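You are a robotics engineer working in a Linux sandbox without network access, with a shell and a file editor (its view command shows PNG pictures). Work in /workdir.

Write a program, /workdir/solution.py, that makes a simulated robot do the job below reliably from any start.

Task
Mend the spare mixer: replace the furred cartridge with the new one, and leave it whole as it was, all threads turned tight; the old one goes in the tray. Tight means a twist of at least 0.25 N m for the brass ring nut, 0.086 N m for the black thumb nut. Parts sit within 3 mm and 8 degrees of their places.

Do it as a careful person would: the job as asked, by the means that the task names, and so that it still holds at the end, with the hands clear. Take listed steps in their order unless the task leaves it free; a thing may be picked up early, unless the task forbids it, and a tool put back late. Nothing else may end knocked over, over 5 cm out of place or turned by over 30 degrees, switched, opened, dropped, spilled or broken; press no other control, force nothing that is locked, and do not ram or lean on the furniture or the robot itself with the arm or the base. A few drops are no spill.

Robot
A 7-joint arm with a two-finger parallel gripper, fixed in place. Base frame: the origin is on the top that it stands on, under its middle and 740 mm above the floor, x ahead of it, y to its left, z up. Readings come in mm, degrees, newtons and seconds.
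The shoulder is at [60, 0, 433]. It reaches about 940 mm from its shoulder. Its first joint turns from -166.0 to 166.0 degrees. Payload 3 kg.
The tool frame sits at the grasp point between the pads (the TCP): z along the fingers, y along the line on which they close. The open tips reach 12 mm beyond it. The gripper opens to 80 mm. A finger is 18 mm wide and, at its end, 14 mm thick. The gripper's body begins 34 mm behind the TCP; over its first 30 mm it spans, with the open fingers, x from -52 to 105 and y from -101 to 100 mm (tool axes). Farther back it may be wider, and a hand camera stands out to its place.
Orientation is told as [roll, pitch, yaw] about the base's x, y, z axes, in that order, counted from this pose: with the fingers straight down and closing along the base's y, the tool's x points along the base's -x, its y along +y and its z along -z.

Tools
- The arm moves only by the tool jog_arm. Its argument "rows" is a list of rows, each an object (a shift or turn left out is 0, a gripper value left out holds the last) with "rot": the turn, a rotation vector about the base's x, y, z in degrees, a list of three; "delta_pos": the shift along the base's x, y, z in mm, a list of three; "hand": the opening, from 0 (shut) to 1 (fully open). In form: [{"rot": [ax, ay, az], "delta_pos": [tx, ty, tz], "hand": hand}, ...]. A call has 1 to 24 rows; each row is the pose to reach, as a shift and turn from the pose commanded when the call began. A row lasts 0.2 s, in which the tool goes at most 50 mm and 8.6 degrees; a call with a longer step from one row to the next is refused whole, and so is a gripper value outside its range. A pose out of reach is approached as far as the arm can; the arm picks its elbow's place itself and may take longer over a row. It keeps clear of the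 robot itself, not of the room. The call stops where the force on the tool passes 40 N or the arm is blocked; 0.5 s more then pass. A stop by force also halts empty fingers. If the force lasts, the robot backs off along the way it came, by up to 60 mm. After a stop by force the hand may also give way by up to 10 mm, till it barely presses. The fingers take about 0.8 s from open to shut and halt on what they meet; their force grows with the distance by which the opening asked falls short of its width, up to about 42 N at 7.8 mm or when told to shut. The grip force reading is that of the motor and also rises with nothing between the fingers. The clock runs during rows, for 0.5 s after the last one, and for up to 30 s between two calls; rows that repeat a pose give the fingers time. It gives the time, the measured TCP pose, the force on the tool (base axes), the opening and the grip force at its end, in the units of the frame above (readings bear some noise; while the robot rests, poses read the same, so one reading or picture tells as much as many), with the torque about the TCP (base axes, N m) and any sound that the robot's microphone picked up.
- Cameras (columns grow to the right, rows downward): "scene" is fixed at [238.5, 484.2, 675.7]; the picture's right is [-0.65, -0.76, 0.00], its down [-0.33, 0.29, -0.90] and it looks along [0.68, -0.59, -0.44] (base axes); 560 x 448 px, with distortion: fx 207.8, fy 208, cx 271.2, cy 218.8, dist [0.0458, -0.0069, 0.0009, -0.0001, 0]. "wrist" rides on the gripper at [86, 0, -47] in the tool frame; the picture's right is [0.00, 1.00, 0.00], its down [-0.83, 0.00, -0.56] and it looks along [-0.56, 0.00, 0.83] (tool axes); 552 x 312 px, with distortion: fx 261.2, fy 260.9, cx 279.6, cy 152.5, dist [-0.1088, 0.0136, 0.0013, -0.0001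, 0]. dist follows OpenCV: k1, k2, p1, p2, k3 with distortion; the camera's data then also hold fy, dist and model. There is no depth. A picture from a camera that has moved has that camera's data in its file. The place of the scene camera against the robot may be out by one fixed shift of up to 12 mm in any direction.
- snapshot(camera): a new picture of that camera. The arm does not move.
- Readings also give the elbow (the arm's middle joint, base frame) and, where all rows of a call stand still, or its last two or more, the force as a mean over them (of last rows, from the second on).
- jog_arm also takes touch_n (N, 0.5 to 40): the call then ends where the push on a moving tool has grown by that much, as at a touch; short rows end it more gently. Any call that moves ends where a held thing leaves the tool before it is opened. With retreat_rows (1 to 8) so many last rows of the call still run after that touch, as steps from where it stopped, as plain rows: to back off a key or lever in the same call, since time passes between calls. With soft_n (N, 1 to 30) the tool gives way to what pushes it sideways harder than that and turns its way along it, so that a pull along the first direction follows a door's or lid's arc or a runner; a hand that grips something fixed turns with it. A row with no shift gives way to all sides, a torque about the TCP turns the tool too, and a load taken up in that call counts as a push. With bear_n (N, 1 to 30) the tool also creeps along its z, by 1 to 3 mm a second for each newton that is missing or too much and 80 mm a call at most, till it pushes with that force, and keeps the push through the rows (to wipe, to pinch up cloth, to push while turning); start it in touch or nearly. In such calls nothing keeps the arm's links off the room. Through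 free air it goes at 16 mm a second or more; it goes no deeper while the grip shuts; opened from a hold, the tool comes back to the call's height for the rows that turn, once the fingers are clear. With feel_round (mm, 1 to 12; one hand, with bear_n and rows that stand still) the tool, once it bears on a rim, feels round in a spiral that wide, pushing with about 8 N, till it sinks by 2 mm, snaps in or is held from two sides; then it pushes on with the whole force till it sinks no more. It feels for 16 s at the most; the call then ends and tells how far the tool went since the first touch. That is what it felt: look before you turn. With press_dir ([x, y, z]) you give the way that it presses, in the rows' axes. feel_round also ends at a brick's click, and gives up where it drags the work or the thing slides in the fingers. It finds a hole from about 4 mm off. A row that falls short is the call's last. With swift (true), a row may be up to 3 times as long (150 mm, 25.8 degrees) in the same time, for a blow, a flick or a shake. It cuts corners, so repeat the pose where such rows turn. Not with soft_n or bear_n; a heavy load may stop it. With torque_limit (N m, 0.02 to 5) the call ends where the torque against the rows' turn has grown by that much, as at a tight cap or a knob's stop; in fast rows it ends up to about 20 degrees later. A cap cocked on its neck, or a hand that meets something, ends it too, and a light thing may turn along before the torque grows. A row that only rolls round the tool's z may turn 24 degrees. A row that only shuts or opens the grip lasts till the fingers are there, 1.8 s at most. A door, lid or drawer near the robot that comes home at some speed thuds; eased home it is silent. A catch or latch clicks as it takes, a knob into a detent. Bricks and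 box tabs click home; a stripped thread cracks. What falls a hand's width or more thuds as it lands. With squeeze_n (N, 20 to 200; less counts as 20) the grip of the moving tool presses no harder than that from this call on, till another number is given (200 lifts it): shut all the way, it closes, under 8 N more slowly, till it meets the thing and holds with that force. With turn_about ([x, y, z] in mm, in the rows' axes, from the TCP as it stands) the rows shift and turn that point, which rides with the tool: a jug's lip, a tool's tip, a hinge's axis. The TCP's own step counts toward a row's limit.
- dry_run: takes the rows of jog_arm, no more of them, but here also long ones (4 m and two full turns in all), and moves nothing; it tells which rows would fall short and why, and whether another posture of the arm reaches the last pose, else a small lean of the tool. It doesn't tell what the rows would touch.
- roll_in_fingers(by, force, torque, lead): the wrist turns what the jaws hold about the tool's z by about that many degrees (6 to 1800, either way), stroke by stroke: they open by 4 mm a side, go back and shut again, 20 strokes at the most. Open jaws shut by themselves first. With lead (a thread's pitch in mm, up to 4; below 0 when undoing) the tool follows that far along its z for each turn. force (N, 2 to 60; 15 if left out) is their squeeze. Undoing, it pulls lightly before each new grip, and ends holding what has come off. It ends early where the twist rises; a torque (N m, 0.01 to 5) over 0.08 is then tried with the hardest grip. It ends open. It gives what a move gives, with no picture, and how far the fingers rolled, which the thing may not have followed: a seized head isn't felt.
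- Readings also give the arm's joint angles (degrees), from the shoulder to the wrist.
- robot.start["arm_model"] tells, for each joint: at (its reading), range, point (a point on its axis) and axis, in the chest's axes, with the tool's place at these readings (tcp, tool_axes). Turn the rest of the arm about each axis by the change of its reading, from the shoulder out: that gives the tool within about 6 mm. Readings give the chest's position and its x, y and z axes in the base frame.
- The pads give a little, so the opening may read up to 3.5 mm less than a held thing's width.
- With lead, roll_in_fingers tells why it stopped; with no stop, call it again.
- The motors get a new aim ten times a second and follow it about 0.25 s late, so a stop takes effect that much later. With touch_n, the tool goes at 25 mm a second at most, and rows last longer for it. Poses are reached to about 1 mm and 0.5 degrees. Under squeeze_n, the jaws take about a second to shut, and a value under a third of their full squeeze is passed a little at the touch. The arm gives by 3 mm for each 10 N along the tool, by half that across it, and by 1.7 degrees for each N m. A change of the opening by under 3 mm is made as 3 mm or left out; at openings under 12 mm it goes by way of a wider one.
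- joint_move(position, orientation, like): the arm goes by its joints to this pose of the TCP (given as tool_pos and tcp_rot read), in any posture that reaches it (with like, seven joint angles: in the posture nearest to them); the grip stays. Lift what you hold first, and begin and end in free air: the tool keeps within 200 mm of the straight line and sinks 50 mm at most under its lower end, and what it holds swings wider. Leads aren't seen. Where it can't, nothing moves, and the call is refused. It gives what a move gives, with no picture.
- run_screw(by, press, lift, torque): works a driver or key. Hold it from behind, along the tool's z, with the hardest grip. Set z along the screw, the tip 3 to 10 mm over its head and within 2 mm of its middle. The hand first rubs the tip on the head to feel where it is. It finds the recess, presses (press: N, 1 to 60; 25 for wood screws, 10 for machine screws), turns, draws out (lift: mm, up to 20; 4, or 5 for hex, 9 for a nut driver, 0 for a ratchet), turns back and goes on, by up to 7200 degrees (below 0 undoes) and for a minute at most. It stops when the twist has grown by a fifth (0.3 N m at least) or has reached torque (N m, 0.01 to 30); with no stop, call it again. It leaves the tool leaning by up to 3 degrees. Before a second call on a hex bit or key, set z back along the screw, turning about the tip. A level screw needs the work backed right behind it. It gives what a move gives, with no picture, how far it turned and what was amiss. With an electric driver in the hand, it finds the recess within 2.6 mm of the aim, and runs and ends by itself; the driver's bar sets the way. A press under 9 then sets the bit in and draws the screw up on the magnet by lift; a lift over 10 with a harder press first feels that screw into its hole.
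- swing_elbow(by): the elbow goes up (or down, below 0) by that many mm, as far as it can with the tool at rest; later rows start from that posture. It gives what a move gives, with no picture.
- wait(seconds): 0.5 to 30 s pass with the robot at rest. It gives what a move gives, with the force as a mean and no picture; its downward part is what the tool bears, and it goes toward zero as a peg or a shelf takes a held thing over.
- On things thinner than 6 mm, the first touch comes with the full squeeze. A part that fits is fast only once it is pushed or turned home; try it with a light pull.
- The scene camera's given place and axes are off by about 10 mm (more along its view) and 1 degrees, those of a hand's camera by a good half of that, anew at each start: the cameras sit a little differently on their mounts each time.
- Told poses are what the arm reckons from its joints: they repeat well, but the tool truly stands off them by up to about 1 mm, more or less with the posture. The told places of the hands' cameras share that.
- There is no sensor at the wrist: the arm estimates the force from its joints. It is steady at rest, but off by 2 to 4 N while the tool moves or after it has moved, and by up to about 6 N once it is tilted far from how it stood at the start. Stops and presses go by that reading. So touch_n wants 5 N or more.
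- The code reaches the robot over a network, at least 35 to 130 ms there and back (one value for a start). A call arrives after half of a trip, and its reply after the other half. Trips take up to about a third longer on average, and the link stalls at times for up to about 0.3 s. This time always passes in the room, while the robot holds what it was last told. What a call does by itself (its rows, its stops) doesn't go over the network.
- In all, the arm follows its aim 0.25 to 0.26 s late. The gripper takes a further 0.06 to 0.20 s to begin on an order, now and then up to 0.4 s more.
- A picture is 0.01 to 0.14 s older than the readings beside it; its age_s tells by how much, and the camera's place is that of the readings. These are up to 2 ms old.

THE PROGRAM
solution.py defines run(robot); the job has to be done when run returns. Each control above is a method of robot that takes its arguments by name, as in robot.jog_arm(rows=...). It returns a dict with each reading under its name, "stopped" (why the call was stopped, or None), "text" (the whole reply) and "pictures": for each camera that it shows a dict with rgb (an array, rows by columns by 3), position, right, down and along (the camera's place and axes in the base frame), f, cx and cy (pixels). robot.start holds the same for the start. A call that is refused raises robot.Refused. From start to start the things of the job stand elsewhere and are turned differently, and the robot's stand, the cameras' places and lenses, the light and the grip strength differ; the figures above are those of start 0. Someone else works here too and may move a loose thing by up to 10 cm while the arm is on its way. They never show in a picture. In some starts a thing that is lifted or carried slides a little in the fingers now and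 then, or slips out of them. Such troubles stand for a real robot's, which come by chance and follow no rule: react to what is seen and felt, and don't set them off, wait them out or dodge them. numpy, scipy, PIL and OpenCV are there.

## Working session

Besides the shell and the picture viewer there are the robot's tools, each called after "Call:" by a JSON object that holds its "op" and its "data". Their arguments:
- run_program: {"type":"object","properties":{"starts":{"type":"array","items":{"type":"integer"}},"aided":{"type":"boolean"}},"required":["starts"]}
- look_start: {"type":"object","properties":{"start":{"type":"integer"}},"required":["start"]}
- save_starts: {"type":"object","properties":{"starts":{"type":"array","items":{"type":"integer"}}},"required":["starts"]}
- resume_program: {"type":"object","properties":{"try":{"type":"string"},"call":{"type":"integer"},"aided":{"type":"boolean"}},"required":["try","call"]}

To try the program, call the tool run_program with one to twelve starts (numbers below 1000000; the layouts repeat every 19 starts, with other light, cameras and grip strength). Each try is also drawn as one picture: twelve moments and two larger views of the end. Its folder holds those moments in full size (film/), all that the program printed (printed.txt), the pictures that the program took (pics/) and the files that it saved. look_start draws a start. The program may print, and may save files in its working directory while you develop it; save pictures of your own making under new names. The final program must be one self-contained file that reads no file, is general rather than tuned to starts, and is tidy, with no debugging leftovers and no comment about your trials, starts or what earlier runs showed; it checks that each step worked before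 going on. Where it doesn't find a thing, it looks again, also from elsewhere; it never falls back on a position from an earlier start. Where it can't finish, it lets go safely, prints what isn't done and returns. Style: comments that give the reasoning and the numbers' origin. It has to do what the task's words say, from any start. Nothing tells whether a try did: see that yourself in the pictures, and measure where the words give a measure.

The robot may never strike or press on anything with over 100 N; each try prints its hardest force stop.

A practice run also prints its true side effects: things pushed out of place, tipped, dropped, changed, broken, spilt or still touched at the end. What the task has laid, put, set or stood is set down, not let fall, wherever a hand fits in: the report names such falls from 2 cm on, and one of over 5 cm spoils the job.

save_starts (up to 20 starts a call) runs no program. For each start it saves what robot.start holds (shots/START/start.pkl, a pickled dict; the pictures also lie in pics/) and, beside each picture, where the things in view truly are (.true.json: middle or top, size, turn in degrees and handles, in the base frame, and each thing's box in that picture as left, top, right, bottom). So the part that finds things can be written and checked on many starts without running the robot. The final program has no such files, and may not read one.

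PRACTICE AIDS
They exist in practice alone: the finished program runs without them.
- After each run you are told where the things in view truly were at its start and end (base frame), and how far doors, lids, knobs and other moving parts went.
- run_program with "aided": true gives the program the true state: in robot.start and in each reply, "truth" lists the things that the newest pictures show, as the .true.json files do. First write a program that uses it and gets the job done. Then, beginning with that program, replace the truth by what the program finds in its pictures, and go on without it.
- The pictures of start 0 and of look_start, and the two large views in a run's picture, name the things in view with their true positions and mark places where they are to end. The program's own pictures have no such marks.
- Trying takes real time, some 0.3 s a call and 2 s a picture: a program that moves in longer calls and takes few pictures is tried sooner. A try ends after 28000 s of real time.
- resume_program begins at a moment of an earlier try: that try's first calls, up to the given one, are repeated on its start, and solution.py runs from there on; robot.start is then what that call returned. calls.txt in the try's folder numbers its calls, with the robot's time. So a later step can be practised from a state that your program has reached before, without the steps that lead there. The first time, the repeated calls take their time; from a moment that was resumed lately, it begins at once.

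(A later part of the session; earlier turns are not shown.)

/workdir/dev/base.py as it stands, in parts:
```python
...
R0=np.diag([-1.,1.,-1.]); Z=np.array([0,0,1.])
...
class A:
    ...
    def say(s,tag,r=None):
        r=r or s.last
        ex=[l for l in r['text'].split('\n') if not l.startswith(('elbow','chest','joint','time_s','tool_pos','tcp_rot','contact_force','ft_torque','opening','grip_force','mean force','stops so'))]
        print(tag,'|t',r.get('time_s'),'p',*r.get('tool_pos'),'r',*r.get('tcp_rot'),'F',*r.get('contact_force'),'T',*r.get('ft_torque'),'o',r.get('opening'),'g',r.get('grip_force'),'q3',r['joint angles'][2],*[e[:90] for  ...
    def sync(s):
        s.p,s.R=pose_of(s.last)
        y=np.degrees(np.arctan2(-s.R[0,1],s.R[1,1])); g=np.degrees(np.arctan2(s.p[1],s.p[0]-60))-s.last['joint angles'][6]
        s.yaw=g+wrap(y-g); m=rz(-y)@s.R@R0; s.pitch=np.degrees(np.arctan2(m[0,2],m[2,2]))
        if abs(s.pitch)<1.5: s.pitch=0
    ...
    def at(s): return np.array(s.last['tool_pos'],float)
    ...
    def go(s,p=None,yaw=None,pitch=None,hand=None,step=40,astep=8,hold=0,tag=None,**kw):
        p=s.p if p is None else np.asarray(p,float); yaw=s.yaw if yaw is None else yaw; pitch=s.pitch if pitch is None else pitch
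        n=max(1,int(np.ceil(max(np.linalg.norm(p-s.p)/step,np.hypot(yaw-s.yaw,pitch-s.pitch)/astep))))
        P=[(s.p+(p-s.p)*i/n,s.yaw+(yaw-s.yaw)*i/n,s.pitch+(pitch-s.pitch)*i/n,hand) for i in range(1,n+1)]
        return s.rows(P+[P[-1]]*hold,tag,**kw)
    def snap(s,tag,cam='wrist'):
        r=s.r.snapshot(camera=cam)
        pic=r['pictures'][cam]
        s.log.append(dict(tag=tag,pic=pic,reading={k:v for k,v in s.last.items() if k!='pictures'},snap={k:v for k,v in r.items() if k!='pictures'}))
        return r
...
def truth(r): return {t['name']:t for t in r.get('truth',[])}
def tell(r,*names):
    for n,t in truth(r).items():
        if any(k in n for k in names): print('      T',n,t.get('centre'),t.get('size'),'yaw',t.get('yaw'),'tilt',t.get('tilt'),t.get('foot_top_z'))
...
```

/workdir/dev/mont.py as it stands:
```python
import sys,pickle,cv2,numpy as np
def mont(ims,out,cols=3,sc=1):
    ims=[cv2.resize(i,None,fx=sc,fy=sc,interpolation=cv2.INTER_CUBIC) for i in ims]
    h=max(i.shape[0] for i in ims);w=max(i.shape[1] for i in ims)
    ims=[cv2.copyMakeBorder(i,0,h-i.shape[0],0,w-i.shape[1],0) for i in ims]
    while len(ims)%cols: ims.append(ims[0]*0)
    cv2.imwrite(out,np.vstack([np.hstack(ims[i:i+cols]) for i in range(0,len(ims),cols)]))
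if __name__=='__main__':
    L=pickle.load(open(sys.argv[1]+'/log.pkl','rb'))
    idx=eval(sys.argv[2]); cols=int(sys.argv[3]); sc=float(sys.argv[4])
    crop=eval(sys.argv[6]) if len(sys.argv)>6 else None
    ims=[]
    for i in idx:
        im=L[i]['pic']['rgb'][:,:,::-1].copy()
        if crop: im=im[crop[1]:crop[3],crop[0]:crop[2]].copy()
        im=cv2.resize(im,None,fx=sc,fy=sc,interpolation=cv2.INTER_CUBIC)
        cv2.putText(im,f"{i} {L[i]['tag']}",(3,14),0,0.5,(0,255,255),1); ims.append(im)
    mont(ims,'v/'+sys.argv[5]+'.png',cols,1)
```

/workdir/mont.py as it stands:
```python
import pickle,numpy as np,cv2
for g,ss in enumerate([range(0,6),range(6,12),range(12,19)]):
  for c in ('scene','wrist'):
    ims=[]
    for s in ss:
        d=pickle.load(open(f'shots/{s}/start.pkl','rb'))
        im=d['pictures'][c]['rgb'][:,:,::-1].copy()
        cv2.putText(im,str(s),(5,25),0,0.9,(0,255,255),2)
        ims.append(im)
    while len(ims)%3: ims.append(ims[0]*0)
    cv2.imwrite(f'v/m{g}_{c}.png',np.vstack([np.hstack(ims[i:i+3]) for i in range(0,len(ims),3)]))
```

Call:
{"op": "resume_program", "data": {"try": "006_start3", "call": 134, "aided": true}}

```text
start 3: the program ran to its end; ended at 240 s after 56 calls; force stops 0; side effects: mixer cartridge is still touched; picture: runs/007_start3/film.png
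truly, at the start (base frame, mm): new cartridge middle [426.0, 528.0, 40.0], turned 115.0 degrees; chrome tap lever middle [290.0, 403.0, 161.0], turned 90.0 degrees; chrome collar middle [290.0, 370.0, 127.0], turned 90.0 degrees; black thumb nut middle [290.0, 370.0, 174.0], turned 90.0 degrees; tray top [290.0, 645.0, 14.0], turned 90.0 degrees; spare mixer middle [290.0, 401.0, 67.0], turned 90.0 degrees; tap parts board middle [290.0, 400.0, 5.0], turned 90.0 degrees; tap leaflet middle [-61.0, 491.0, 133.0], turned 80.0 degrees; tray middle [290.0, 645.0, 24.0], turned 90.0 degrees
truly, at the end (base frame, mm): new cartridge middle [290.0, 371.0, 150.0], turned 90.0 degrees; chrome tap lever middle [140.0, 474.0, 15.0], turned 90.0 degrees; brass ring nut middle [372.0, 150.0, 18.0], turned 90.0 degrees; chrome collar middle [300.0, 215.0, 24.0], turned 90.0 degrees; black thumb nut middle [365.0, 224.0, 17.0], turned 90.0 degrees; furred cartridge middle [290.0, 647.0, 54.0], turned 90.0 degrees; tray top [290.0, 645.0, 14.0], turned 90.0 degrees; spare mixer middle [290.0, 401.0, 67.0], turned 90.0 degrees; tap parts board middle [290.0, 400.0, 5.0], turned 90.0 degrees; tray middle [290.0, 645.0, 24.0], turned 90.0 degrees; tap leaflet middle [-61.0, 491.0, 133.0], turned 80.0 degrees
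 r 0.0 -0.1 90.0 F -0.2 -0.7 -2.1 T 0.35 -0.14 -0.33 o 45.9 g 37.7 q3 1.7
set ring [372. 150.  20.] |t 186.7 p 372.6 150.0 30.2 r 0.0 -0.1 90.0 F -0.4 -1.4 -0.2 T 0.22 -0.05 0.11 o 45.9 g 37.5 q3 8.5 stopped in row 12: the force on the tool changed by as much as was asked; the commanded po
      T brass ring nut [372.0, 150.0, 18.0] [47.0, 47.0, 16.0] yaw 90.0 tilt 0 [10.0, 26.0]
      T furred cartridge [290.0, 371.0, 135.0] [38.0, 35.0, 80.0] yaw 90.0 tilt 0 [95.0, 175.0]
grip [290.2 370.  157. ] |t 198.6 p 290.0 370.1 157.1 r 0.1 0.3 180.0 F 1.3 -1.9 -0.1 T 0.29 -0.03 -0.1 o 8.9 g 38.3 q3 1.0
lift [290.2 370.  159. ] |t 199.8 p 289.9 370.0 157.2 r 0.0 0.4 180.0 F 1.5 -1.0 -6.2 T 0.39 -0.01 -0.07 o 8.9 g 37.9 q3 1.1
lift [290.2 370.  161. ] |t 201.0 p 289.7 369.8 159.0 r 0.1 0.3 180.0 F 1.0 -1.3 -7.2 T 0.41 0.26 -0.04 o 8.9 g 38.1 q3 1.1
lift [290.2 370.  165. ] |t 202.3 p 289.5 369.9 165.1 r 0.1 0.3 180.0 F 0.5 -0.4 -5.4 T 0.24 0.18 -0.1 o 8.9 g 37.7 q3 1.3
lift [290.2 370.  171. ] |t 203.9 p 289.4 369.8 171.5 r 0.1 0.3 180.0 F 1.8 -0.5 -4.3 T 0.17 0.21 -0.21 o 8.9 g 37.7 q3 1.4
lift [290.2 370.  182. ] |t 205.4 p 289.5 370.5 183.1 r 0.1 0.3 180.0 F -0.1 -0.8 -1.5 T 0.09 0.03 -0.09 o 8.9 g 38.5 q3 1.7
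lift [290.2 370.  207. ] |t 207.4 p 290.0 370.3 207.1 r 0.1 0.3 180.0 F 1.3 -0.4 -1.0 T 0.07 0.16 -0.13 o 8.9 g 37.4 q3 2.3
      T furred cartridge [290.0, 372.0, 185.0] [38.0, 35.0, 80.0] yaw 90.0 tilt 0 [145.0, 225.0]
set old [290. 645.  65.] |t 214.9 p 290.5 645.8 76.2 r 0.1 0.3 180.0 F -0.1 -1.2 0.4 T 0.23 0.06 -0.14 o 8.9 g 38.0 q3 4.4 stopped in row 12: the force on the tool changed by as much as was asked; the commanded po
      T furred cartridge [290.0, 647.0, 54.0] [38.0, 35.0, 80.0] yaw 90.0 tilt 0 [14.0, 94.0]
grip [426.6 526.6  62. ] |t 232.4 p 425.7 526.0 61.7 r -0.3 -0.1 -154.9 F 0.6 -1.5 0.5 T 0.36 0.05 0.07 o 8.9 g 37.9 q3 7.6
      T new cartridge [426.0, 528.0, 40.0] [38.0, 35.0, 80.0] yaw 115.0 tilt 0 [0.0, 80.0]
over [290.2 370.  195. ] |t 237.0 p 289.1 369.2 195.0 r -0.3 0.1 -179.8 F 1.1 -0.5 -0.9 T 0.26 0.22 0.0 o 8.9 g 37.6 q3 12.3
      T new cartridge [290.0, 371.0, 173.0] [38.0, 35.0, 80.0] yaw 90.0 tilt 0 [133.0, 214.0]
insert [290.2 370.  150. ] |t 240.4 p 289.1 369.3 171.4 r -0.2 0.0 -179.8 F 1.3 -0.5 1.1 T 0.22 -0.03 -0.1 o 8.9 g 37.9 q3 10.8 stopped in row 14: the force on the tool changed by as much as was asked; the commanded po
      T new cartridge [290.0, 371.0, 150.0] [38.0, 35.0, 80.0] yaw 90.0 tilt 0 [110.0, 190.0]
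```

```bash
cd /workdir; R=$(ls -d runs/* | tail -1); head -c -1900 $R/printed.txt;  tail -1 $R/calls.txt; python3 dev/mont.py $R '[0,1,3,6,8,9,10,11,12,14,15,16]' 4 1.6 a '(130,60,430,312)'
```

```text
jm |t 180.5 p 289.7 369.9 230.4 r 0.0 -0.1 90.0 F -0.2 -0.7 -2.1 T 0.35 -0.14 -0.33 o 45.9 g 37.7 q3 1.7
set ring [372. 150.  20.] |t 186.7 p 372.6 150.0 30.2 r 0.0 -0.1 90.0 F -0.4 -1.4 -0.2 T 0.22 -0.05 0.11 o 45.9 g 37.5 q3 8.5 stopped in row 12: the force on the tool changed by as much as was asked; the commanded po
      T brass ring nut [372.0, 150.0, 18.0] [47.0, 47.0, 16.0] yaw 90.0 tilt 0 [10.0, 26.0]
      T furred cartridge [290.0, 371.0, 135.0] [38.0, 35.0, 80.0] yaw 90.0 tilt 0 [95.0, 175.0]
grip [290.2 370.  157. ] |t 198.6 p 290.0 370.1 157.1 r 0.1 0.3 180.0 F 1.3 -1.9 -0.1 T 0.29 -0.03 -0.1 o 8.9 g 38.3 q3 1190 240.4 s snapshot
```

View /workdir/v/a.png

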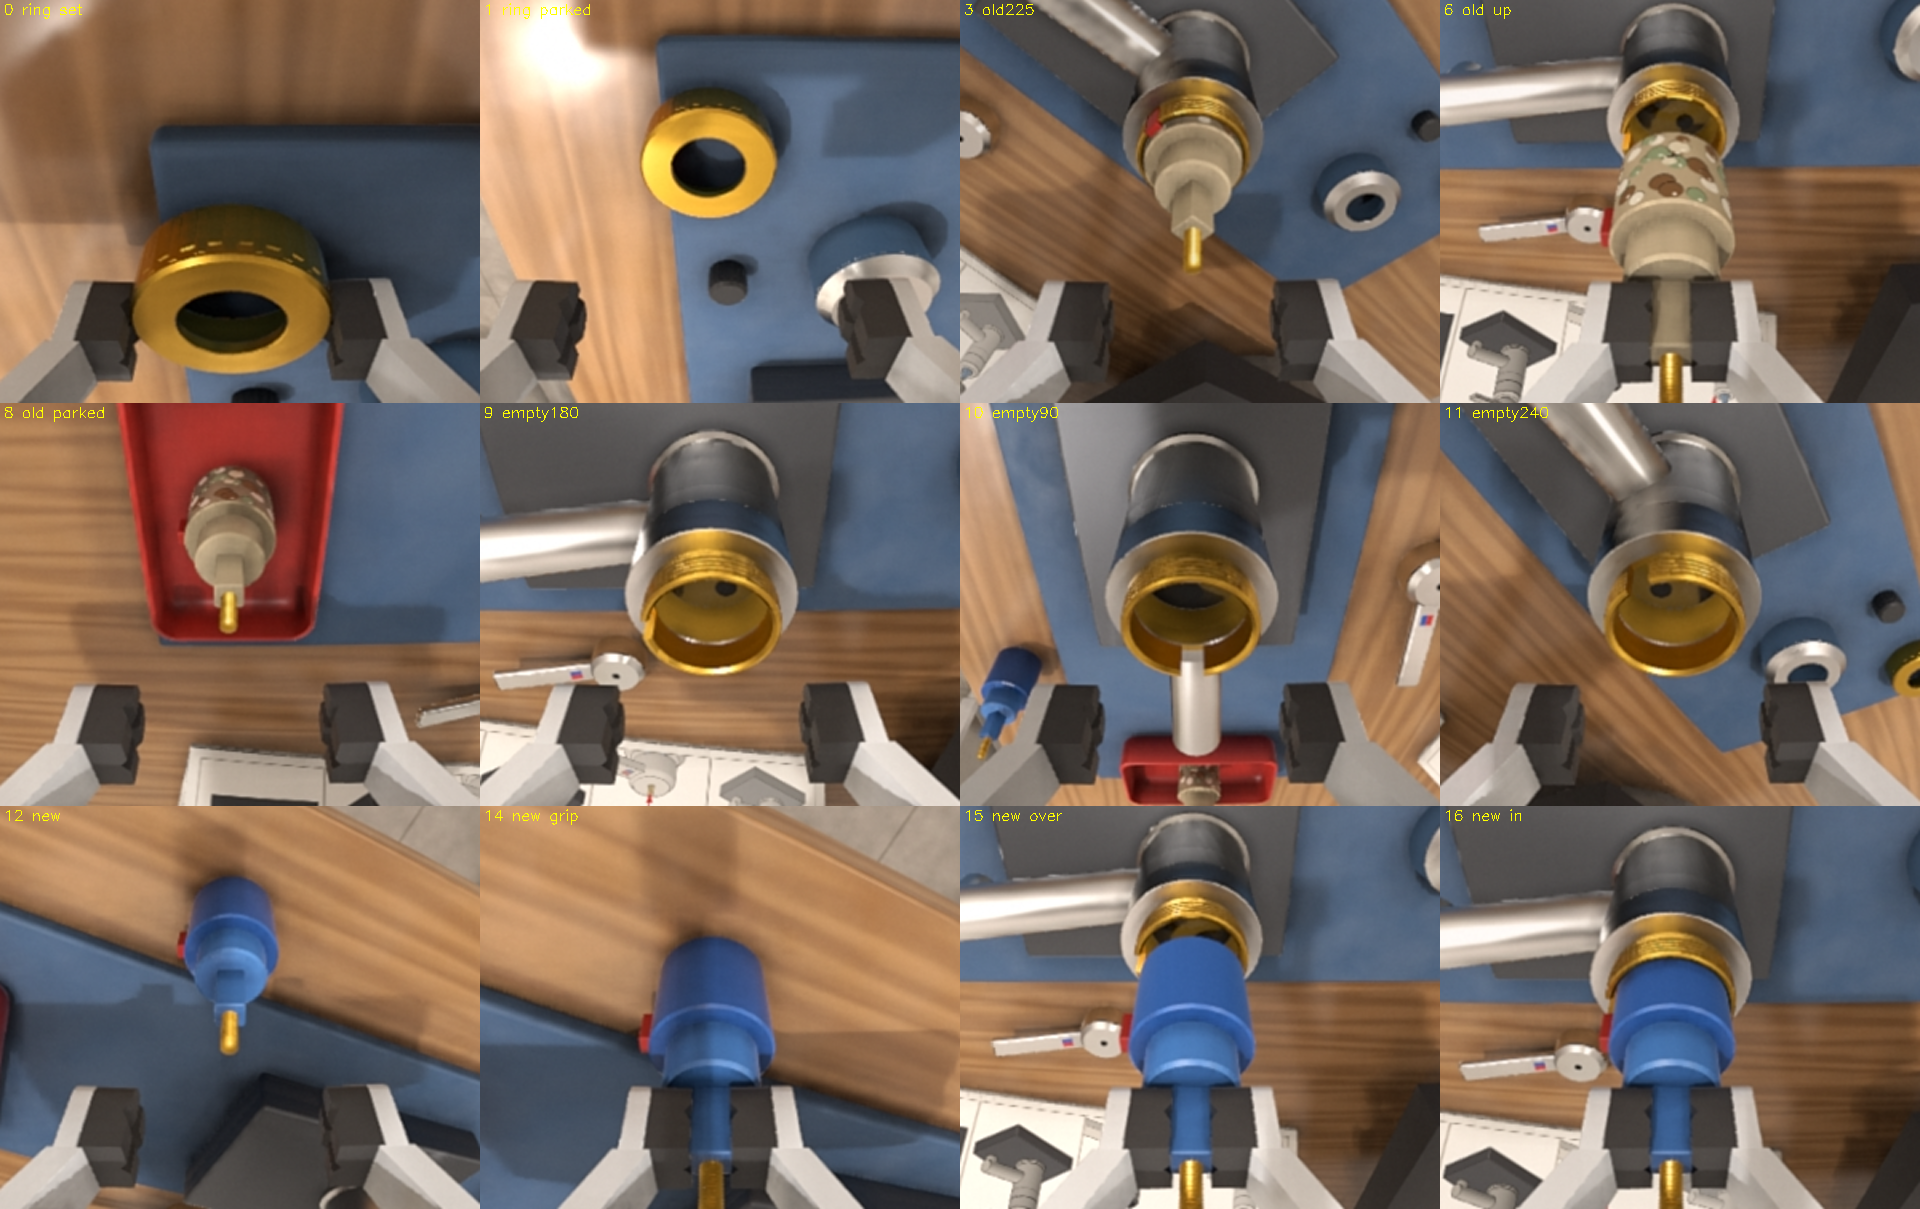

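```bash
cd /workdir && cat > dev/e6.py <<'E'
def script(a,robot):
        M=np.array([290.0,370,0.])
        for z in (170,168,166,162,158,156,154,152):
            a.go(M+Z*z,step=2,hold=2,tag='push')
        tell(a.snap('new in'),'new')
        a.go(M+Z*157,hold=1)
        for y in (184,188,176,172,180):
            a.go(yaw=y,astep=2,hold=2,tag='wig')
        a.go(hand=30,hold=1)
        a.go(M+Z*230,step=20); tell(a.snap('new in'),'new')
        C=np.array([372.5,150,0.])
        a.go(C+Z*230,90,hand=65); a.go(C+Z*45); a.go(C+Z*30.5,hold=1,step=8)
        a.go(hand=0,squeeze_n=200,tag='grip')
        a.go(C+Z*230); a.go(M+Z*230,210); a.go(M+Z*195); a.go(M+Z*165,step=5,touch_n=6,tag='ring on')
        a.go(M+Z*141.5,step=1.5,touch_n=6,tag='ring on'); tell(a.snap('ring on'),'ring')
        a.go(hand=58,hold=1); tell(a.snap('ring on'),'ring')
        for i in range(4):
            a.go(M+Z*142.6,hold=1)
            a.go(hand=0)
            a.go(M+Z*141.0)
            a.go(yaw=-30,astep=24,torque_limit=0.4,tag='turn')
            tell(a.snap('ring on'),'ring')
            a.go(hand=58); a.go(M+Z*143); a.go(yaw=210,astep=24)
        a.go(M+Z*141.5,hold=1)
        a.go(hand=0)
        for y in list(range(190,10,-30))+list(range(10,-60,-5)):
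            a.go(yaw=y,astep=8,hold=1); r=robot.snapshot(camera='wrist')
            print(y,a.last['tcp_rot'][2],a.at,a.last['ft_torque'],a.last['opening'],truth(r)['brass ring nut']['yaw'],truth(r)['spare mixer']['yaw'],a.last.get('heard'))
E
cat dev/base.py dev/e6.py > solution.py
```

```text
(no output)
```

Call:
{"op": "resume_program", "data": {"try": "007_start3", "call": 189, "aided": true}}

```text
start 3: the program ran to its end; ended at 356 s after 104 calls; force stops 0; side effects: mixer nut is still touched; picture: runs/008_start3/film.png
truly, at the start (base frame, mm): new cartridge middle [426.0, 528.0, 40.0], turned 115.0 degrees; chrome tap lever middle [290.0, 403.0, 161.0], turned 90.0 degrees; chrome collar middle [290.0, 370.0, 127.0], turned 90.0 degrees; black thumb nut middle [290.0, 370.0, 174.0], turned 90.0 degrees; tray top [290.0, 645.0, 14.0], turned 90.0 degrees; spare mixer middle [290.0, 401.0, 67.0], turned 90.0 degrees; tap parts board middle [290.0, 400.0, 5.0], turned 90.0 degrees; tap leaflet middle [-61.0, 491.0, 133.0], turned 80.0 degrees; tray middle [290.0, 645.0, 24.0], turned 90.0 degrees
truly, at the end (base frame, mm): new cartridge middle [290.0, 372.0, 135.0], turned 87.0 degrees; chrome tap lever middle [140.0, 474.0, 15.0], turned 90.0 degrees; brass ring nut middle [290.0, 370.0, 125.0], turned -164.0 degrees; chrome collar middle [300.0, 215.0, 24.0], turned 90.0 degrees; black thumb nut middle [365.0, 224.0, 17.0], turned 90.0 degrees; spare mixer middle [290.0, 401.0, 67.0], turned 90.0 degrees; tap parts board middle [290.0, 400.0, 5.0], turned 90.0 degrees; tap leaflet middle [-61.0, 491.0, 133.0], turned 80.0 degrees
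he commanded po
      T brass ring nut [290.0, 371.0, 131.0] [47.0, 47.0, 16.0] yaw -150.0 tilt 0 [123.0, 139.0]
      T brass ring nut [290.0, 370.0, 129.0] [47.0, 47.0, 16.0] yaw -150.0 tilt 0 [121.0, 137.0]
turn [290. 370. 141.] |t 290.1 p 290.7 369.9 142.3 r 0.2 0.0 -29.9 F 2.6 -0.7 1.3 T 0.15 -0.17 0.19 o 45.9 g 37.5 q3 -32.5
      T brass ring nut [290.0, 370.0, 128.0] [47.0, 47.0, 16.0] yaw -30.0 tilt 0 [120.0, 136.0]
turn [290. 370. 141.] |t 302.3 p 290.8 369.9 142.2 r 0.4 0.0 -30.2 F 3.4 -0.2 2.9 T 0.27 -0.11 0.12 o 46.2 g 38.1 q3 -32.3
      T brass ring nut [290.0, 370.0, 127.0] [47.0, 47.0, 16.0] yaw 90.0 tilt 0 [119.0, 135.0]
turn [290. 370. 141.] |t 314.4 p 290.9 369.8 142.0 r 0.3 0.0 -30.1 F 5.0 -0.6 2.4 T 0.24 0.23 -0.06 o 46.2 g 37.8 q3 -32.5
      T brass ring nut [290.0, 370.0, 126.0] [47.0, 47.0, 16.0] yaw -150.0 tilt 0 [118.0, 134.0]
turn [290. 370. 141.] |t 325.5 p 290.7 369.7 141.8 r 0.3 -0.1 -30.1 F 3.4 -1.2 2.5 T 0.39 0.31 0.05 o 45.1 g 37.8 q3 -31.9
      T brass ring nut [290.0, 370.0, 125.0] [47.0, 47.0, 16.0] yaw -30.0 tilt 0 [117.0, 133.0]
190 -170.0 [290.1 370.2 141.9] [0.17, 0.09, -0.19] 45.1 -50.0 90.0 None
160 160.0 [290.  370.3 141.7] [0.19, -0.05, 0.0] 45.1 -80.0 90.0 None
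130 130.0 [290.2 370.4 141.6] [-0.01, 0.33, -0.03] 45.1 -110.0 90.0 None
100 100.0 [290.3 370.4 141.5] [0.17, -0.1, 0.0] 45.1 -140.0 90.0 None
70 71.1 [290.2 369.6 141.4] [0.11, -0.12, 0.5] 45.9 -163.0 90.0 None
40 40.9 [289.9 369.6 141.5] [-0.04, -0.13, 0.42] 45.9 -163.0 90.0 None
10 11.0 [289.8 369.9 141.6] [0.22, 0.06, 0.43] 45.9 -163.0 90.0 None
5 5.7 [289.5 369.9 141.7] [0.49, 0.25, 0.31] 46.2 -163.0 90.0 None
0 0.5 [289.6 370.1 141.7] [0.58, 0.06, 0.08] 46.2 -163.0 90.0 None
-5 -4.6 [289.5 370.1 141.8] [-0.28, -0.01, -0.21] 45.9 -163.0 90.0 None
-10 -10.0 [290.  370.  141.8] [0.08, 0.06, -0.11] 45.4 -163.0 90.0 None
-15 -14.0 [290.1 370.1 141.9] [-0.17, 0.06, 0.3] 45.1 -163.0 90.0 None
-20 -18.7 [289.8 370.2 141.9] [0.29, -0.08, 0.66] 45.6 -164.0 90.0 None
-25 -24.1 [290.3 370.1 141.9] [0.33, -0.2, 0.62] 46.2 -164.0 90.0 None
-30 -29.5 [289.9 370.2 141.9] [0.12, -0.02, 0.31] 46.2 -164.0 90.0 None
-35 -34.8 [290.4 369.9 141.9] [0.42, 0.26, 0.14] 45.9 -164.0 90.0 None
-40 -40.3 [289.9 370.2 141.9] [0.41, 0.08, -0.08] 45.4 -164.0 90.0 None
-45 -44.3 [290.  370.1 141.9] [0.26, -0.07, 0.31] 45.1 -164.0 90.0 None
-50 -48.6 [290.  370.2 142. ] [0.07, 0.25, 0.63] 45.6 -164.0 90.0 None
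-55 -54.2 [289.9 370.4 141.9] [0.1, 0.13, 0.34] 45.9 -164.0 90.0 None
```

```bash
cd /workdir; R=$(ls -d runs/* | tail -1); head -c -2300 $R/printed.txt;  tail -1 $R/calls.txt
```

```text
push [290. 370. 170.] |t 241.5 p 289.3 369.5 171.4 r -0.2 -0.1 -179.8 F -1.6 -1.6 4.2 T 0.24 0.1 -0.13 o 8.9 g 37.9 q3 11.0
push [290. 370. 168.] |t 242.7 p 289.5 369.7 171.4 r -0.1 -0.2 -179.8 F -2.3 -2.9 9.6 T 0.15 0.17 -0.06 o 8.9 g 38.7 q3 11.1
push [290. 370. 166.] |t 243.8 p 289.9 370.5 170.3 r 0.0 -0.2 -179.8 F -2.7 -3.9 13.5 T 0.28 -0.21 -0.13 o 8.9 g 37.8 q3 10.9
push [290. 370. 162.] |t 245.2 p 289.8 370.6 166.9 r -0.2 -0.2 -179.8 F -2.4 -2.6 14.6 T 0.36 0.14 0.14 o 8.9 g 37.8 q3 10.9
push [290. 370. 158.] |t 246.6 p 290.0 370.5 165.6 r -0.2 -0.2 -179.7 F -3.0 -4.5 20.4 T 0.21 0.23 0.11 o 8.9 g 37.5 q3 10.8
push [290. 370. 156.] |t 247.7 p 289.9 370.8 163.7 r -0.2 -0.2 -179.8 F -2.9 -4.3 20.5 T 0.29 0.29 0.11 o 8.9 g 38.3 q3 10.6
push [290. 370. 154.] |t 248.9 p 290.0 370.7 161.4 r -0.2 -0.2 -179.8 F -3.2 -4.4 20.5 T 0.15 0.32 -0.09 o 8.9 g 37.3 q3 10.4
push [290. 370. 152.] |t 250.0 p 290.2 370.6 159.5 r -0.2 -0.2 -179.8 F -3.7 -3.8 21.6 T 0.18 0.27 -0.18 o 8.9 g 38.5 q3 10.3
      T new cartridge [291.0, 372.0, 138.0] [38.0, 35.0, 80.0] yaw 90.0 tilt 1 [98.0, 178.0]
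wig [290. 370. 157.] |t 252.4 p 290.3 370.6 159.2 r 0.0 -0.1 -176.8 F -2.2 -2.0 6.3 T 0.23 -0.11 -0.46 o 8.9 g 37.9 q3 10.7
wig [290. 370. 157.] |t 253.7 p 290.6 370.2 159.1 r -0.2 -0.1 -173.3 F -2.1 -1.4 6.9 T 0.12 0.24 -0.51 o 8.9 g 37.9 q3 11.5
wig [290. 370. 157.] |t 255.9 p 290.2 370.8 158.7 r 0.0 0.1 176.4 F -1.6 -3.1 5.9 T 0.34 0.15 0.2 o 8.9 g 38.2 q3 9.4
wig [290. 370. 157.] |t 257.2 p 289.7 370.8 158.7 r 0.0 -0.1 172.6 F -0.8 -0.6 6.6 T 0.37 0.13 0.16 o 9.2 g 37.8 q3 9.2
wig [290. 370. 157.] |t 259.0 p 290.4 371.0 158.5 r 0.0 -0.1 179.2 F 0.8 -1.4 5.1 T 0.25 0.08 -0.34 o 8.9 g 38.2 q3 10.5
      T new cartridge [290.0, 372.0, 137.0] [38.0, 35.0, 80.0] yaw 88.0 tilt 0 [97.0, 177.0]
grip [372.5 150.   30.5] |t 269.6 p 372.4 149.9 30.5 r -0.1 0.0 89.8 F -0.7 -1.3 0.0 T 0.37 -0.17 -0.03 o 45.9 g 37.9 q3 -2.7
ring on [290. 370. 165.] |t 277.2 p 290.2 371.0 164.4 r -0.1 -0.2 -150.1 F 0.9 -1.6 -0.3 T 0.32 0.03 0.09 o 45.9 g 37.2 q3 12.7
ring on [290.  370.  141.5] |t 281.3 p 290.5 370.6 143.2 r -0.1 -0.2 -150.1 F 1.0 -0.7 -0.7 T 0.25 0.18 -0.03 o 45.9 g 37.8 q3 10.6 stopped in row 16: the force on the tool changed by as much as was asked; the commanded po
      T brass ring nut [290.0, 371.0, 131.0] [47.0, 47.0, 16.0] yaw -150.0 tilt 0 [123.0, 139.0]
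      T brass ring nut [290.0, 370.0, 129.0] [47.0, 47.0, 16.0] yaw -150.0 tilt 0 [121.293 356.5 s snapshot
```

```bash
cd /workdir
cat > dev/e7.py <<'E'
def script(a,robot):
        M=np.array([290.0,370,0.])
        a.go(hand=65); a.go(M+Z*230,step=20); a.go(yaw=90,astep=24)
        C=np.array([300,215.4,0.])
        a.go(C+Z*230,90,hand=72); a.go(C+Z*55); a.go(C+Z*39.4,hold=1,step=8)
        a.go(hand=0,squeeze_n=200,tag='grip')
        a.go(C+Z*230); a.go(M+Z*230); a.go(M+Z*210); a.go(M+Z*170,step=5,touch_n=6,tag='collar on')
        a.go(M+Z*143,step=2,touch_n=6,tag='collar on'); tell(a.snap('collar on'),'collar')
        for z in (142,140,138,136): a.go(M+Z*z,step=1,hold=1,tag='push')
        tell(a.snap('collar on'),'collar')
        a.go(M+Z*143);a.go(M+Z*144,hold=1,tag='pull'); a.go(hand=70); a.go(M+Z*230,step=20)
        L=np.array([140.2,440.7,0])
        a.go(L+Z*230,hand=60); a.go(L+Z*40); a.go(L+Z*14.1,step=8,hold=1); a.go(hand=0,tag='grip'); tell(a.snap('lever'),'lever')
        a.go(L+Z*230); a.go(M+Z*230); a.go(M+Z*195,hold=1); a.go(M+Z*157,step=2,touch_n=6,tag='lever on'); tell(a.snap('lever'),'lever','new')
        a.go(hand=60); a.go(M+Z*230,step=20); tell(a.snap('lever'),'lever','new')
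        N=np.array([365,224.8,0.])
        a.go(N+Z*230,hand=40); a.go(N+Z*45); a.go(N+Z*24.3,step=8,hold=1); a.go(hand=0,squeeze_n=20,tag='grip')
        a.go(N+Z*230); a.go(M+Z*230,210); a.go(M+Z*195,hold=1); a.go(M+Z*181,step=1,touch_n=5,tag='nut on'); tell(a.snap('nut'),'thumb','lever')
        z=a.at[2]-1
        for i in range(4):
            a.go(M+Z*z,hold=1)
            a.go(hand=0)
            a.go(yaw=-30,astep=24,tag='turn')
            tell(a.snap('nut on'),'thumb')
            z-=0.4
            a.go(hand=28); a.go(yaw=210,astep=24)
        a.go(M+Z*181.5,hold=1)
        a.go(hand=0)
        for y in list(range(190,-60,-20)):
            sq=20 if y>0 else (30 if y>-25 else 200)
            a.go(yaw=y,astep=4,hold=1,hand=0,squeeze_n=sq); r=robot.snapshot(camera='wrist'); t=truth(r)
            print(y,a.last['tcp_rot'][2],a.at,a.last['ft_torque'][2],a.last['opening'],a.last['grip_force'],t['black thumb nut']['yaw'],t['chrome tap lever']['yaw'],t['chrome tap lever']['tilt'],a.last.get('heard'))
E
cat dev/base.py dev/e7.py > solution.py
```

```text
(no output)
```

Call:
{"op": "resume_program", "data": {"try": "008_start3", "call": 292, "aided": true}}

```text
start 3: the program crashed; ended at 428 s after 47 calls; force stops 0; side effects: mixer knob is still touched; picture: runs/009_start3/film.png
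truly, at the start (base frame, mm): new cartridge middle [426.0, 528.0, 40.0], turned 115.0 degrees; chrome tap lever middle [290.0, 403.0, 161.0], turned 90.0 degrees; chrome collar middle [290.0, 370.0, 127.0], turned 90.0 degrees; black thumb nut middle [290.0, 370.0, 174.0], turned 90.0 degrees; tray top [290.0, 645.0, 14.0], turned 90.0 degrees; spare mixer middle [290.0, 401.0, 67.0], turned 90.0 degrees; tap parts board middle [290.0, 400.0, 5.0], turned 90.0 degrees; tap leaflet middle [-61.0, 491.0, 133.0], turned 80.0 degrees; tray middle [290.0, 645.0, 24.0], turned 90.0 degrees
truly, at the end (base frame, mm): new cartridge middle [290.0, 371.0, 135.0], turned 87.0 degrees; chrome tap lever middle [292.0, 404.0, 160.0], turned 86.0 degrees; chrome collar middle [290.0, 370.0, 127.0], turned 90.0 degrees; black thumb nut middle [290.0, 369.0, 181.0], turned -20.0 degrees; spare mixer middle [290.0, 401.0, 67.0], turned 90.0 degrees; tap parts board middle [290.0, 400.0, 5.0], turned 90.0 degrees; tray middle [290.0, 645.0, 24.0], turned 90.0 degrees; tap leaflet middle [-61.0, 491.0, 133.0], turned 80.0 degrees
me collar [290.0, 370.0, 127.0] [53.0, 53.0, 28.0] yaw 90.0 tilt 0 [113.0, 142.0]
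pull [290. 370. 144.] |t 385.1 p 290.1 369.8 141.4 r 0.1 -0.1 89.4 F 3.7 2.2 -7.0 T 0.75 -0.09 -0.08 o 52.1 g 38.1 q3 -30.6
grip [140.2 440.7  14.1] |t 395.3 p 140.4 439.8 13.4 r 0.0 -0.1 89.0 F 1.0 0.0 0.0 T 0.05 -0.01 -0.01 o 39.4 g 38.3 q3 -6.1
      T chrome tap lever [140.0, 474.0, 15.0] [107.0, 40.0, 30.0] yaw 90.0 tilt 0 [0.0, 30.0]
lever on [290. 370. 157.] |t 404.2 p 289.8 369.6 159.3 r 0.0 -0.1 88.9 F 0.2 -1.9 -0.9 T 0.12 0.21 -0.15 o 39.4 g 38.1 q3 -36.6 stopped in row 19: the force on the tool changed by as much as was asked; the commanded po
      T new cartridge [290.0, 371.0, 135.0] [38.0, 35.0, 80.0] yaw 87.0 tilt 0 [95.0, 175.0]
      T chrome tap lever [290.0, 404.0, 161.0] [107.0, 40.0, 30.0] yaw 90.0 tilt 0 [146.0, 176.0]
      T new cartridge [290.0, 371.0, 135.0] [38.0, 35.0, 80.0] yaw 87.0 tilt 0 [95.0, 175.0]
      T chrome tap lever [292.0, 404.0, 160.0] [107.0, 40.0, 30.0] yaw 86.0 tilt 3 [142.0, 178.0]
grip [365.  224.8  24.3] |t 413.9 p 365.3 224.6 24.2 r 0.0 0.1 89.0 F 1.0 -1.2 -0.1 T 0.14 -0.09 -0.04 o 16.7 g 18.7 q3 -12.9
nut on [290. 370. 181.] |t 423.6 p 290.3 370.0 187.2 r 0.1 0.1 -149.9 F 0.6 -1.4 -0.1 T 0.23 0.03 -0.09 o 16.7 g 18.9 q3 -110.1 stopped in row 11: the force on the tool changed by as much as was asked; the commanded po
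      T chrome tap lever [292.0, 404.0, 160.0] [107.0, 40.0, 30.0] yaw 86.0 tilt 3 [142.0, 178.0]
      T black thumb nut [290.0, 370.0, 180.0] [18.0, 18.0, 14.0] yaw -149.0 tilt 1 [173.0, 187.0]
SHORT |t 428.1 p 290.5 369.4 187.3 r 0.0 0.0 -20.7 F 0.4 0.4 -1.4 T 0.27 0.07 -0.19 o 16.7 g 18.6 q3 -113.9 out of reach, approached as far as the arm can: row 11 (row 11: joint 1, 7 at its end (1 i
Traceback (most recent call last):
  File "solution.py", line 58, in run
    try: script(a,robot)
         ~~~~~~^^^^^^^^^
  File "solution.py", line 82, in script
    a.go(yaw=-30,astep=24,tag='turn')
    ~~~~^^^^^^^^^^^^^^^^^^^^^^^^^^^^^
  File "solution.py", line 45, in go
    return s.rows(P+[P[-1]]*hold,tag,**kw)
           ~~~~~~^^^^^^^^^^^^^^^^^^^^^^^^^
  File "solution.py", line 36, in rows
    s.say('SHORT'); raise RuntimeError('short')
                    ^^^^^^^^^^^^^^^^^^^^^^^^^^^
RuntimeError: short
```

```bash
cd /workdir; R=$(ls -d runs/* | tail -1); head -c -1900 $R/printed.txt;  tail -1 $R/calls.txt
```

```text
grip [300.  215.4  39.4] |t 367.4 p 299.8 215.0 38.1 r 0.2 0.2 89.2 F -0.1 -1.1 0.6 T 0.44 -0.14 -0.02 o 52.1 g 37.6 q3 -7.4
collar on [290. 370. 170.] |t 375.5 p 289.6 368.9 169.5 r 0.2 0.1 89.4 F 0.9 0.3 0.2 T 0.03 0.24 0.11 o 52.1 g 38.2 q3 -38.4
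collar on [290. 370. 143.] |t 378.9 p 289.8 369.4 142.8 r 0.2 0.1 89.3 F 2.7 -2.2 1.5 T 0.43 0.26 0.02 o 52.1 g 38.3 q3 -31.5
      T chrome collar [290.0, 369.0, 129.0] [53.0, 53.0, 28.0] yaw 90.0 tilt 1 [114.0, 143.0]
push [290. 370. 142.] |t 379.9 p 289.8 369.5 142.6 r 0.2 0.2 89.4 F 2.2 -2.7 3.0 T 0.46 0.05 0.18 o 52.1 g 37.5 q3 -31.4
push [290. 370. 140.] |t 381.1 p 290.2 369.9 141.5 r 0.2 0.1 89.4 F 1.9 -0.7 5.9 T 0.56 -0.03 -0.08 o 52.1 g 37.3 q3 -31.0 heard: snap
push [290. 370. 138.] |t 382.2 p 290.2 369.9 141.5 r 0.2 0.0 89.4 F 0.7 -2.4 12.2 T 0.55 -0.01 -0.08 o 52.1 g 38.0 q3 -30.8
push [290. 370. 136.] |t 383.4 p 290.2 369.9 141.4 r 0.2 -0.1 89.4 F -0.4 -4.0 17.7 T 0.61 -0.02 -0.08 o 52.1 g 37.6 q3 -30.6
      T chrome collar [290.0, 370.0, 127.0] [53.0, 53.0, 28.0] yaw 90.0 tilt 0 [113.0, 142.0]
pull [290. 370. 144.] |t 385.1 p 290.1 369.8 141.4 r 0.1 -0.1 89.4 F 3.7 2.2 -7.0 T 0.75 -0.09 -0.08 o 52.1 g 38.1 q3 -30.6
grip [140.2 440.7  14.1] |t 395.3 p 140.4 439.8 13.4 r 0.0 -0.1 89.0 F 1.0 0.0 0.0 T 0.05 -0.01 -0.01 o 39.4 g 38.3 q3 -6.1
      T chrome tap lever [140.0, 474.0, 15.0] [107.0, 40.0, 30.0] yaw 90.0 tilt 0 [0.0, 30.0]
lever on [290. 370. 157.] |t 404.2 p 289.8 369.6 159.3 r 0.0 -0.1 88.9 F 0.2 -1.9 -0.9 T 0.12 0.21 -0.15 o 39.4 g 38.1 q3 -36.6 stopped in row 19: the force on the tool changed339 428.1 s jog_arm
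```

```bash
cd /workdir && tail -12 runs/009_start3/calls.txt; python3 - <<'E'
s=open('/workdir/dev/base.py').read()
s=s.replace("    def snap(s","""    def relax(s):
        q=s.last['joint angles']; az=float(np.degrees(np.arctan2(s.p[1],s.p[0]-60)))
        o=Rot.from_matrix(s.R@R0).as_euler('xyz',degrees=True)
        s.last=s.r.joint_move(position=list(map(float,s.p)),orientation=list(map(float,o)),like=[az,float(q[1]*np.cos(np.radians(q[2]))),0,q[3],0,q[5],float(az-s.yaw)]); s.say('relax')
    def snap(s""")
open('/workdir/dev/base.py','w').write(s)
E
cat > dev/e7.py <<'E'
def script(a,robot):
        M=np.array([290.0,370,0.])
        a.go(M+Z*230,210); a.relax(); a.go(M+Z*195,hold=1); a.go(M+Z*181,step=1,touch_n=5,tag='nut on'); tell(a.snap('nut'),'thumb','lever')
        z=a.at[2]-1.5
        for i in range(4):
            a.go(hand=0)
            a.go(M+Z*(a.at[2]-1.5),hold=1)
            a.go(yaw=-30,astep=24,tag='turn')
            tell(a.snap('nut on'),'thumb')
            a.go(a.at,hand=28); a.go(yaw=210,astep=24)
        a.go(M+Z*181.5,hold=1)
        a.go(hand=0)
        for y in list(range(190,-60,-20)):
            sq=20 if y>0 else (30 if y>-25 else 200)
            a.go(yaw=y,astep=4,hold=1,hand=0,squeeze_n=sq); r=robot.snapshot(camera='wrist'); t=truth(r)
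            print(y,a.last['tcp_rot'][2],a.at,a.last['ft_torque'][2],a.last['opening'],a.last['grip_force'],t['black thumb nut']['yaw'],t['chrome tap lever']['yaw'],t['chrome tap lever']['tilt'],a.last.get('heard'))
E
cat dev/base.py dev/e7.py > solution.py
```

```text
328 408.4 s jog_arm
329 410.6 s jog_arm
330 411.9 s jog_arm
331 413.9 s jog_arm
332 416.2 s jog_arm
333 419.9 s jog_arm
334 420.9 s jog_arm
335 423.6 s jog_arm
336 423.6 s snapshot
337 424.6 s jog_arm
338 425.3 s jog_arm
339 428.1 s jog_arm
```

Call:
{"op": "resume_program", "data": {"try": "009_start3", "call": 333, "aided": true}}

```text
start 3: the program ran to its end; ended at 490 s after 57 calls; force stops 0; side effects: mixer knob is still touched; picture: runs/010_start3/film.png
truly, at the start (base frame, mm): new cartridge middle [426.0, 528.0, 40.0], turned 115.0 degrees; chrome tap lever middle [290.0, 403.0, 161.0], turned 90.0 degrees; chrome collar middle [290.0, 370.0, 127.0], turned 90.0 degrees; black thumb nut middle [290.0, 370.0, 174.0], turned 90.0 degrees; tray top [290.0, 645.0, 14.0], turned 90.0 degrees; spare mixer middle [290.0, 401.0, 67.0], turned 90.0 degrees; tap parts board middle [290.0, 400.0, 5.0], turned 90.0 degrees; tap leaflet middle [-61.0, 491.0, 133.0], turned 80.0 degrees; tray middle [290.0, 645.0, 24.0], turned 90.0 degrees
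truly, at the end (base frame, mm): chrome tap lever middle [292.0, 404.0, 161.0], turned 86.0 degrees; chrome collar middle [290.0, 370.0, 127.0], turned 90.0 degrees; black thumb nut middle [290.0, 370.0, 174.0], turned -163.0 degrees; spare mixer middle [290.0, 401.0, 67.0], turned 90.0 degrees; tap parts board middle [290.0, 400.0, 5.0], turned 90.0 degrees; tray middle [290.0, 645.0, 24.0], turned 90.0 degrees; tap leaflet middle [-61.0, 491.0, 133.0], turned 80.0 degrees
relax |t 424.5 p 290.3 370.0 230.5 r 0.0 0.1 -150.0 F 1.4 -0.1 0.3 T 0.21 0.08 -0.07 o 16.7 g 18.5 q3 -4.3
nut on [290. 370. 181.] |t 428.7 p 289.9 369.7 183.7 r 0.0 0.1 -150.0 F 2.0 -0.7 -1.8 T 0.06 0.02 -0.1 o 16.7 g 18.2 q3 -3.1 stopped in row 13: the force on the tool changed by as much as was asked; the commanded po
      T chrome tap lever [292.0, 404.0, 160.0] [107.0, 40.0, 30.0] yaw 86.0 tilt 3 [142.0, 178.0]
      T black thumb nut [290.0, 370.0, 176.0] [18.0, 18.0, 14.0] yaw -149.0 tilt 0 [169.0, 183.0]
turn [290.  370.  182.2] |t 433.3 p 290.4 369.8 183.1 r 0.1 -0.1 -30.1 F 2.1 -4.9 4.1 T 0.3 0.22 0.06 o 16.7 g 19.2 q3 -43.3
      T black thumb nut [290.0, 370.0, 176.0] [18.0, 18.0, 14.0] yaw -29.0 tilt 0 [169.0, 183.0]
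turn [290.  370.  181.2] |t 442.4 p 289.5 370.3 182.4 r 0.0 -0.3 -30.1 F -2.5 -3.9 4.9 T 0.27 0.21 -0.18 o 17.3 g 18.0 q3 -44.2
      T black thumb nut [290.0, 370.0, 175.0] [18.0, 18.0, 14.0] yaw 94.0 tilt 0 [168.0, 182.0]
turn [290.  370.  181.2] |t 450.7 p 289.9 370.4 182.0 r -0.2 -0.1 -29.8 F -1.1 -1.8 5.2 T 0.05 0.22 0.03 o 17.3 g 18.1 q3 -44.4
      T black thumb nut [290.0, 370.0, 175.0] [18.0, 18.0, 14.0] yaw -146.0 tilt 0 [168.0, 182.0]
turn [290.  370.  180.7] |t 459.9 p 289.5 370.7 181.4 r -0.2 0.0 -30.1 F -1.5 -3.7 5.4 T 0.17 0.0 -0.11 o 17.0 g 18.3 q3 -44.4
      T black thumb nut [290.0, 370.0, 174.0] [18.0, 18.0, 14.0] yaw -26.0 tilt 0 [167.0, 181.0]
190 -169.8 [290.3 370.2 181.4] -0.18 17.3 18.3 -46.0 86.0 1 None
170 169.9 [290.3 370.1 181.3] -0.17 17.3 18.3 -66.0 86.0 1 None
150 149.9 [290.3 370.1 181.3] 0.0 17.3 18.1 -86.0 86.0 0 None
130 130.0 [290.2 370.  181.3] -0.12 17.3 18.8 -106.0 86.0 0 None
110 109.9 [290.2 370.  181.2] 0.01 17.3 18.4 -126.0 86.0 0 None
90 90.2 [290.2 370.1 181.2] -0.07 17.0 18.0 -144.0 86.0 0 None
70 70.2 [290.2 370.3 181.2] 0.01 17.0 17.7 -151.0 86.0 0 None
50 50.3 [290.1 370.1 181.1] -0.06 17.3 19.6 -154.0 86.0 0 None
30 29.9 [290.1 370.2 181.1] -0.11 17.0 17.6 -154.0 86.0 0 None
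10 10.2 [290.5 370.3 181.2] -0.14 17.3 18.7 -154.0 86.0 0 None
-10 -10.1 [290.7 370.1 181.2] -0.03 17.0 32.0 -161.0 86.0 0 None
-30 -29.9 [290.1 370.2 181.1] 0.05 16.7 30.8 -161.0 86.0 0 None
-50 -49.7 [290.1 370.2 181.2] 0.03 17.3 32.7 -163.0 86.0 0 None
```

```bash
cd /workdir; R=$(ls -d runs/* | tail -1); head -c -1900 $R/printed.txt;  tail -1 $R/calls.txt
```

```text
relax |t 424.5 p 290.3 370.0 230.5 r 0.0 0.1 -150.0 F 1.4 -0.1 0.3 T 0.21 0.08 -0.07 o 16.7 g 18.5 q3 -4.3
nut on [290. 370. 181.] |t 428.7 p 289.9 369.7 183.7 r 0.0 0.1 -150.0 F 2.0 -0.7 -1.8 T 0.06 0.02 -0.1 o 16.7 g 18.2 q3 -3.1 stopped in row 13: the force on the tool changed by as much as was asked; the commanded po
      T chrome tap 390 489.9 s snapshot
```

```bash
cd /workdir && cat > dev/e8.py <<'E'
def script(a,robot):
        M=np.array([290.2,370.1,0.])
        a.go(hand=28); a.go(M+Z*181,yaw=150,astep=8)
        for tq in (0.1,0.14,0.18,0.24,0.3,0.5):
            a.last=robot.roll_in_fingers(by=60,force=20,torque=tq,lead=0.7); a.sync()
            print(tq,[l for l in a.last['text'].split('\n') if not l.startswith(('elbow','chest','joint','tool_pos','contact_force','grip_force','mean force'))])
            tell(a.snap('x'),'thumb')
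        a.go(M+Z*181,yaw=150,astep=8)
        a.go(hand=0,squeeze_n=200)
        for y in range(146,110,-4):
            a.go(yaw=y,astep=2,hold=1); r=robot.snapshot(camera='wrist'); t=truth(r)
            print(y,a.last['tcp_rot'][2],a.last['ft_torque'][2],a.last['opening'],a.last['grip_force'],t['black thumb nut']['yaw'],t['chrome tap lever']['yaw'],a.last.get('heard'))
E
cat dev/base.py dev/e8.py > solution.py
```

```text
(no output)
```

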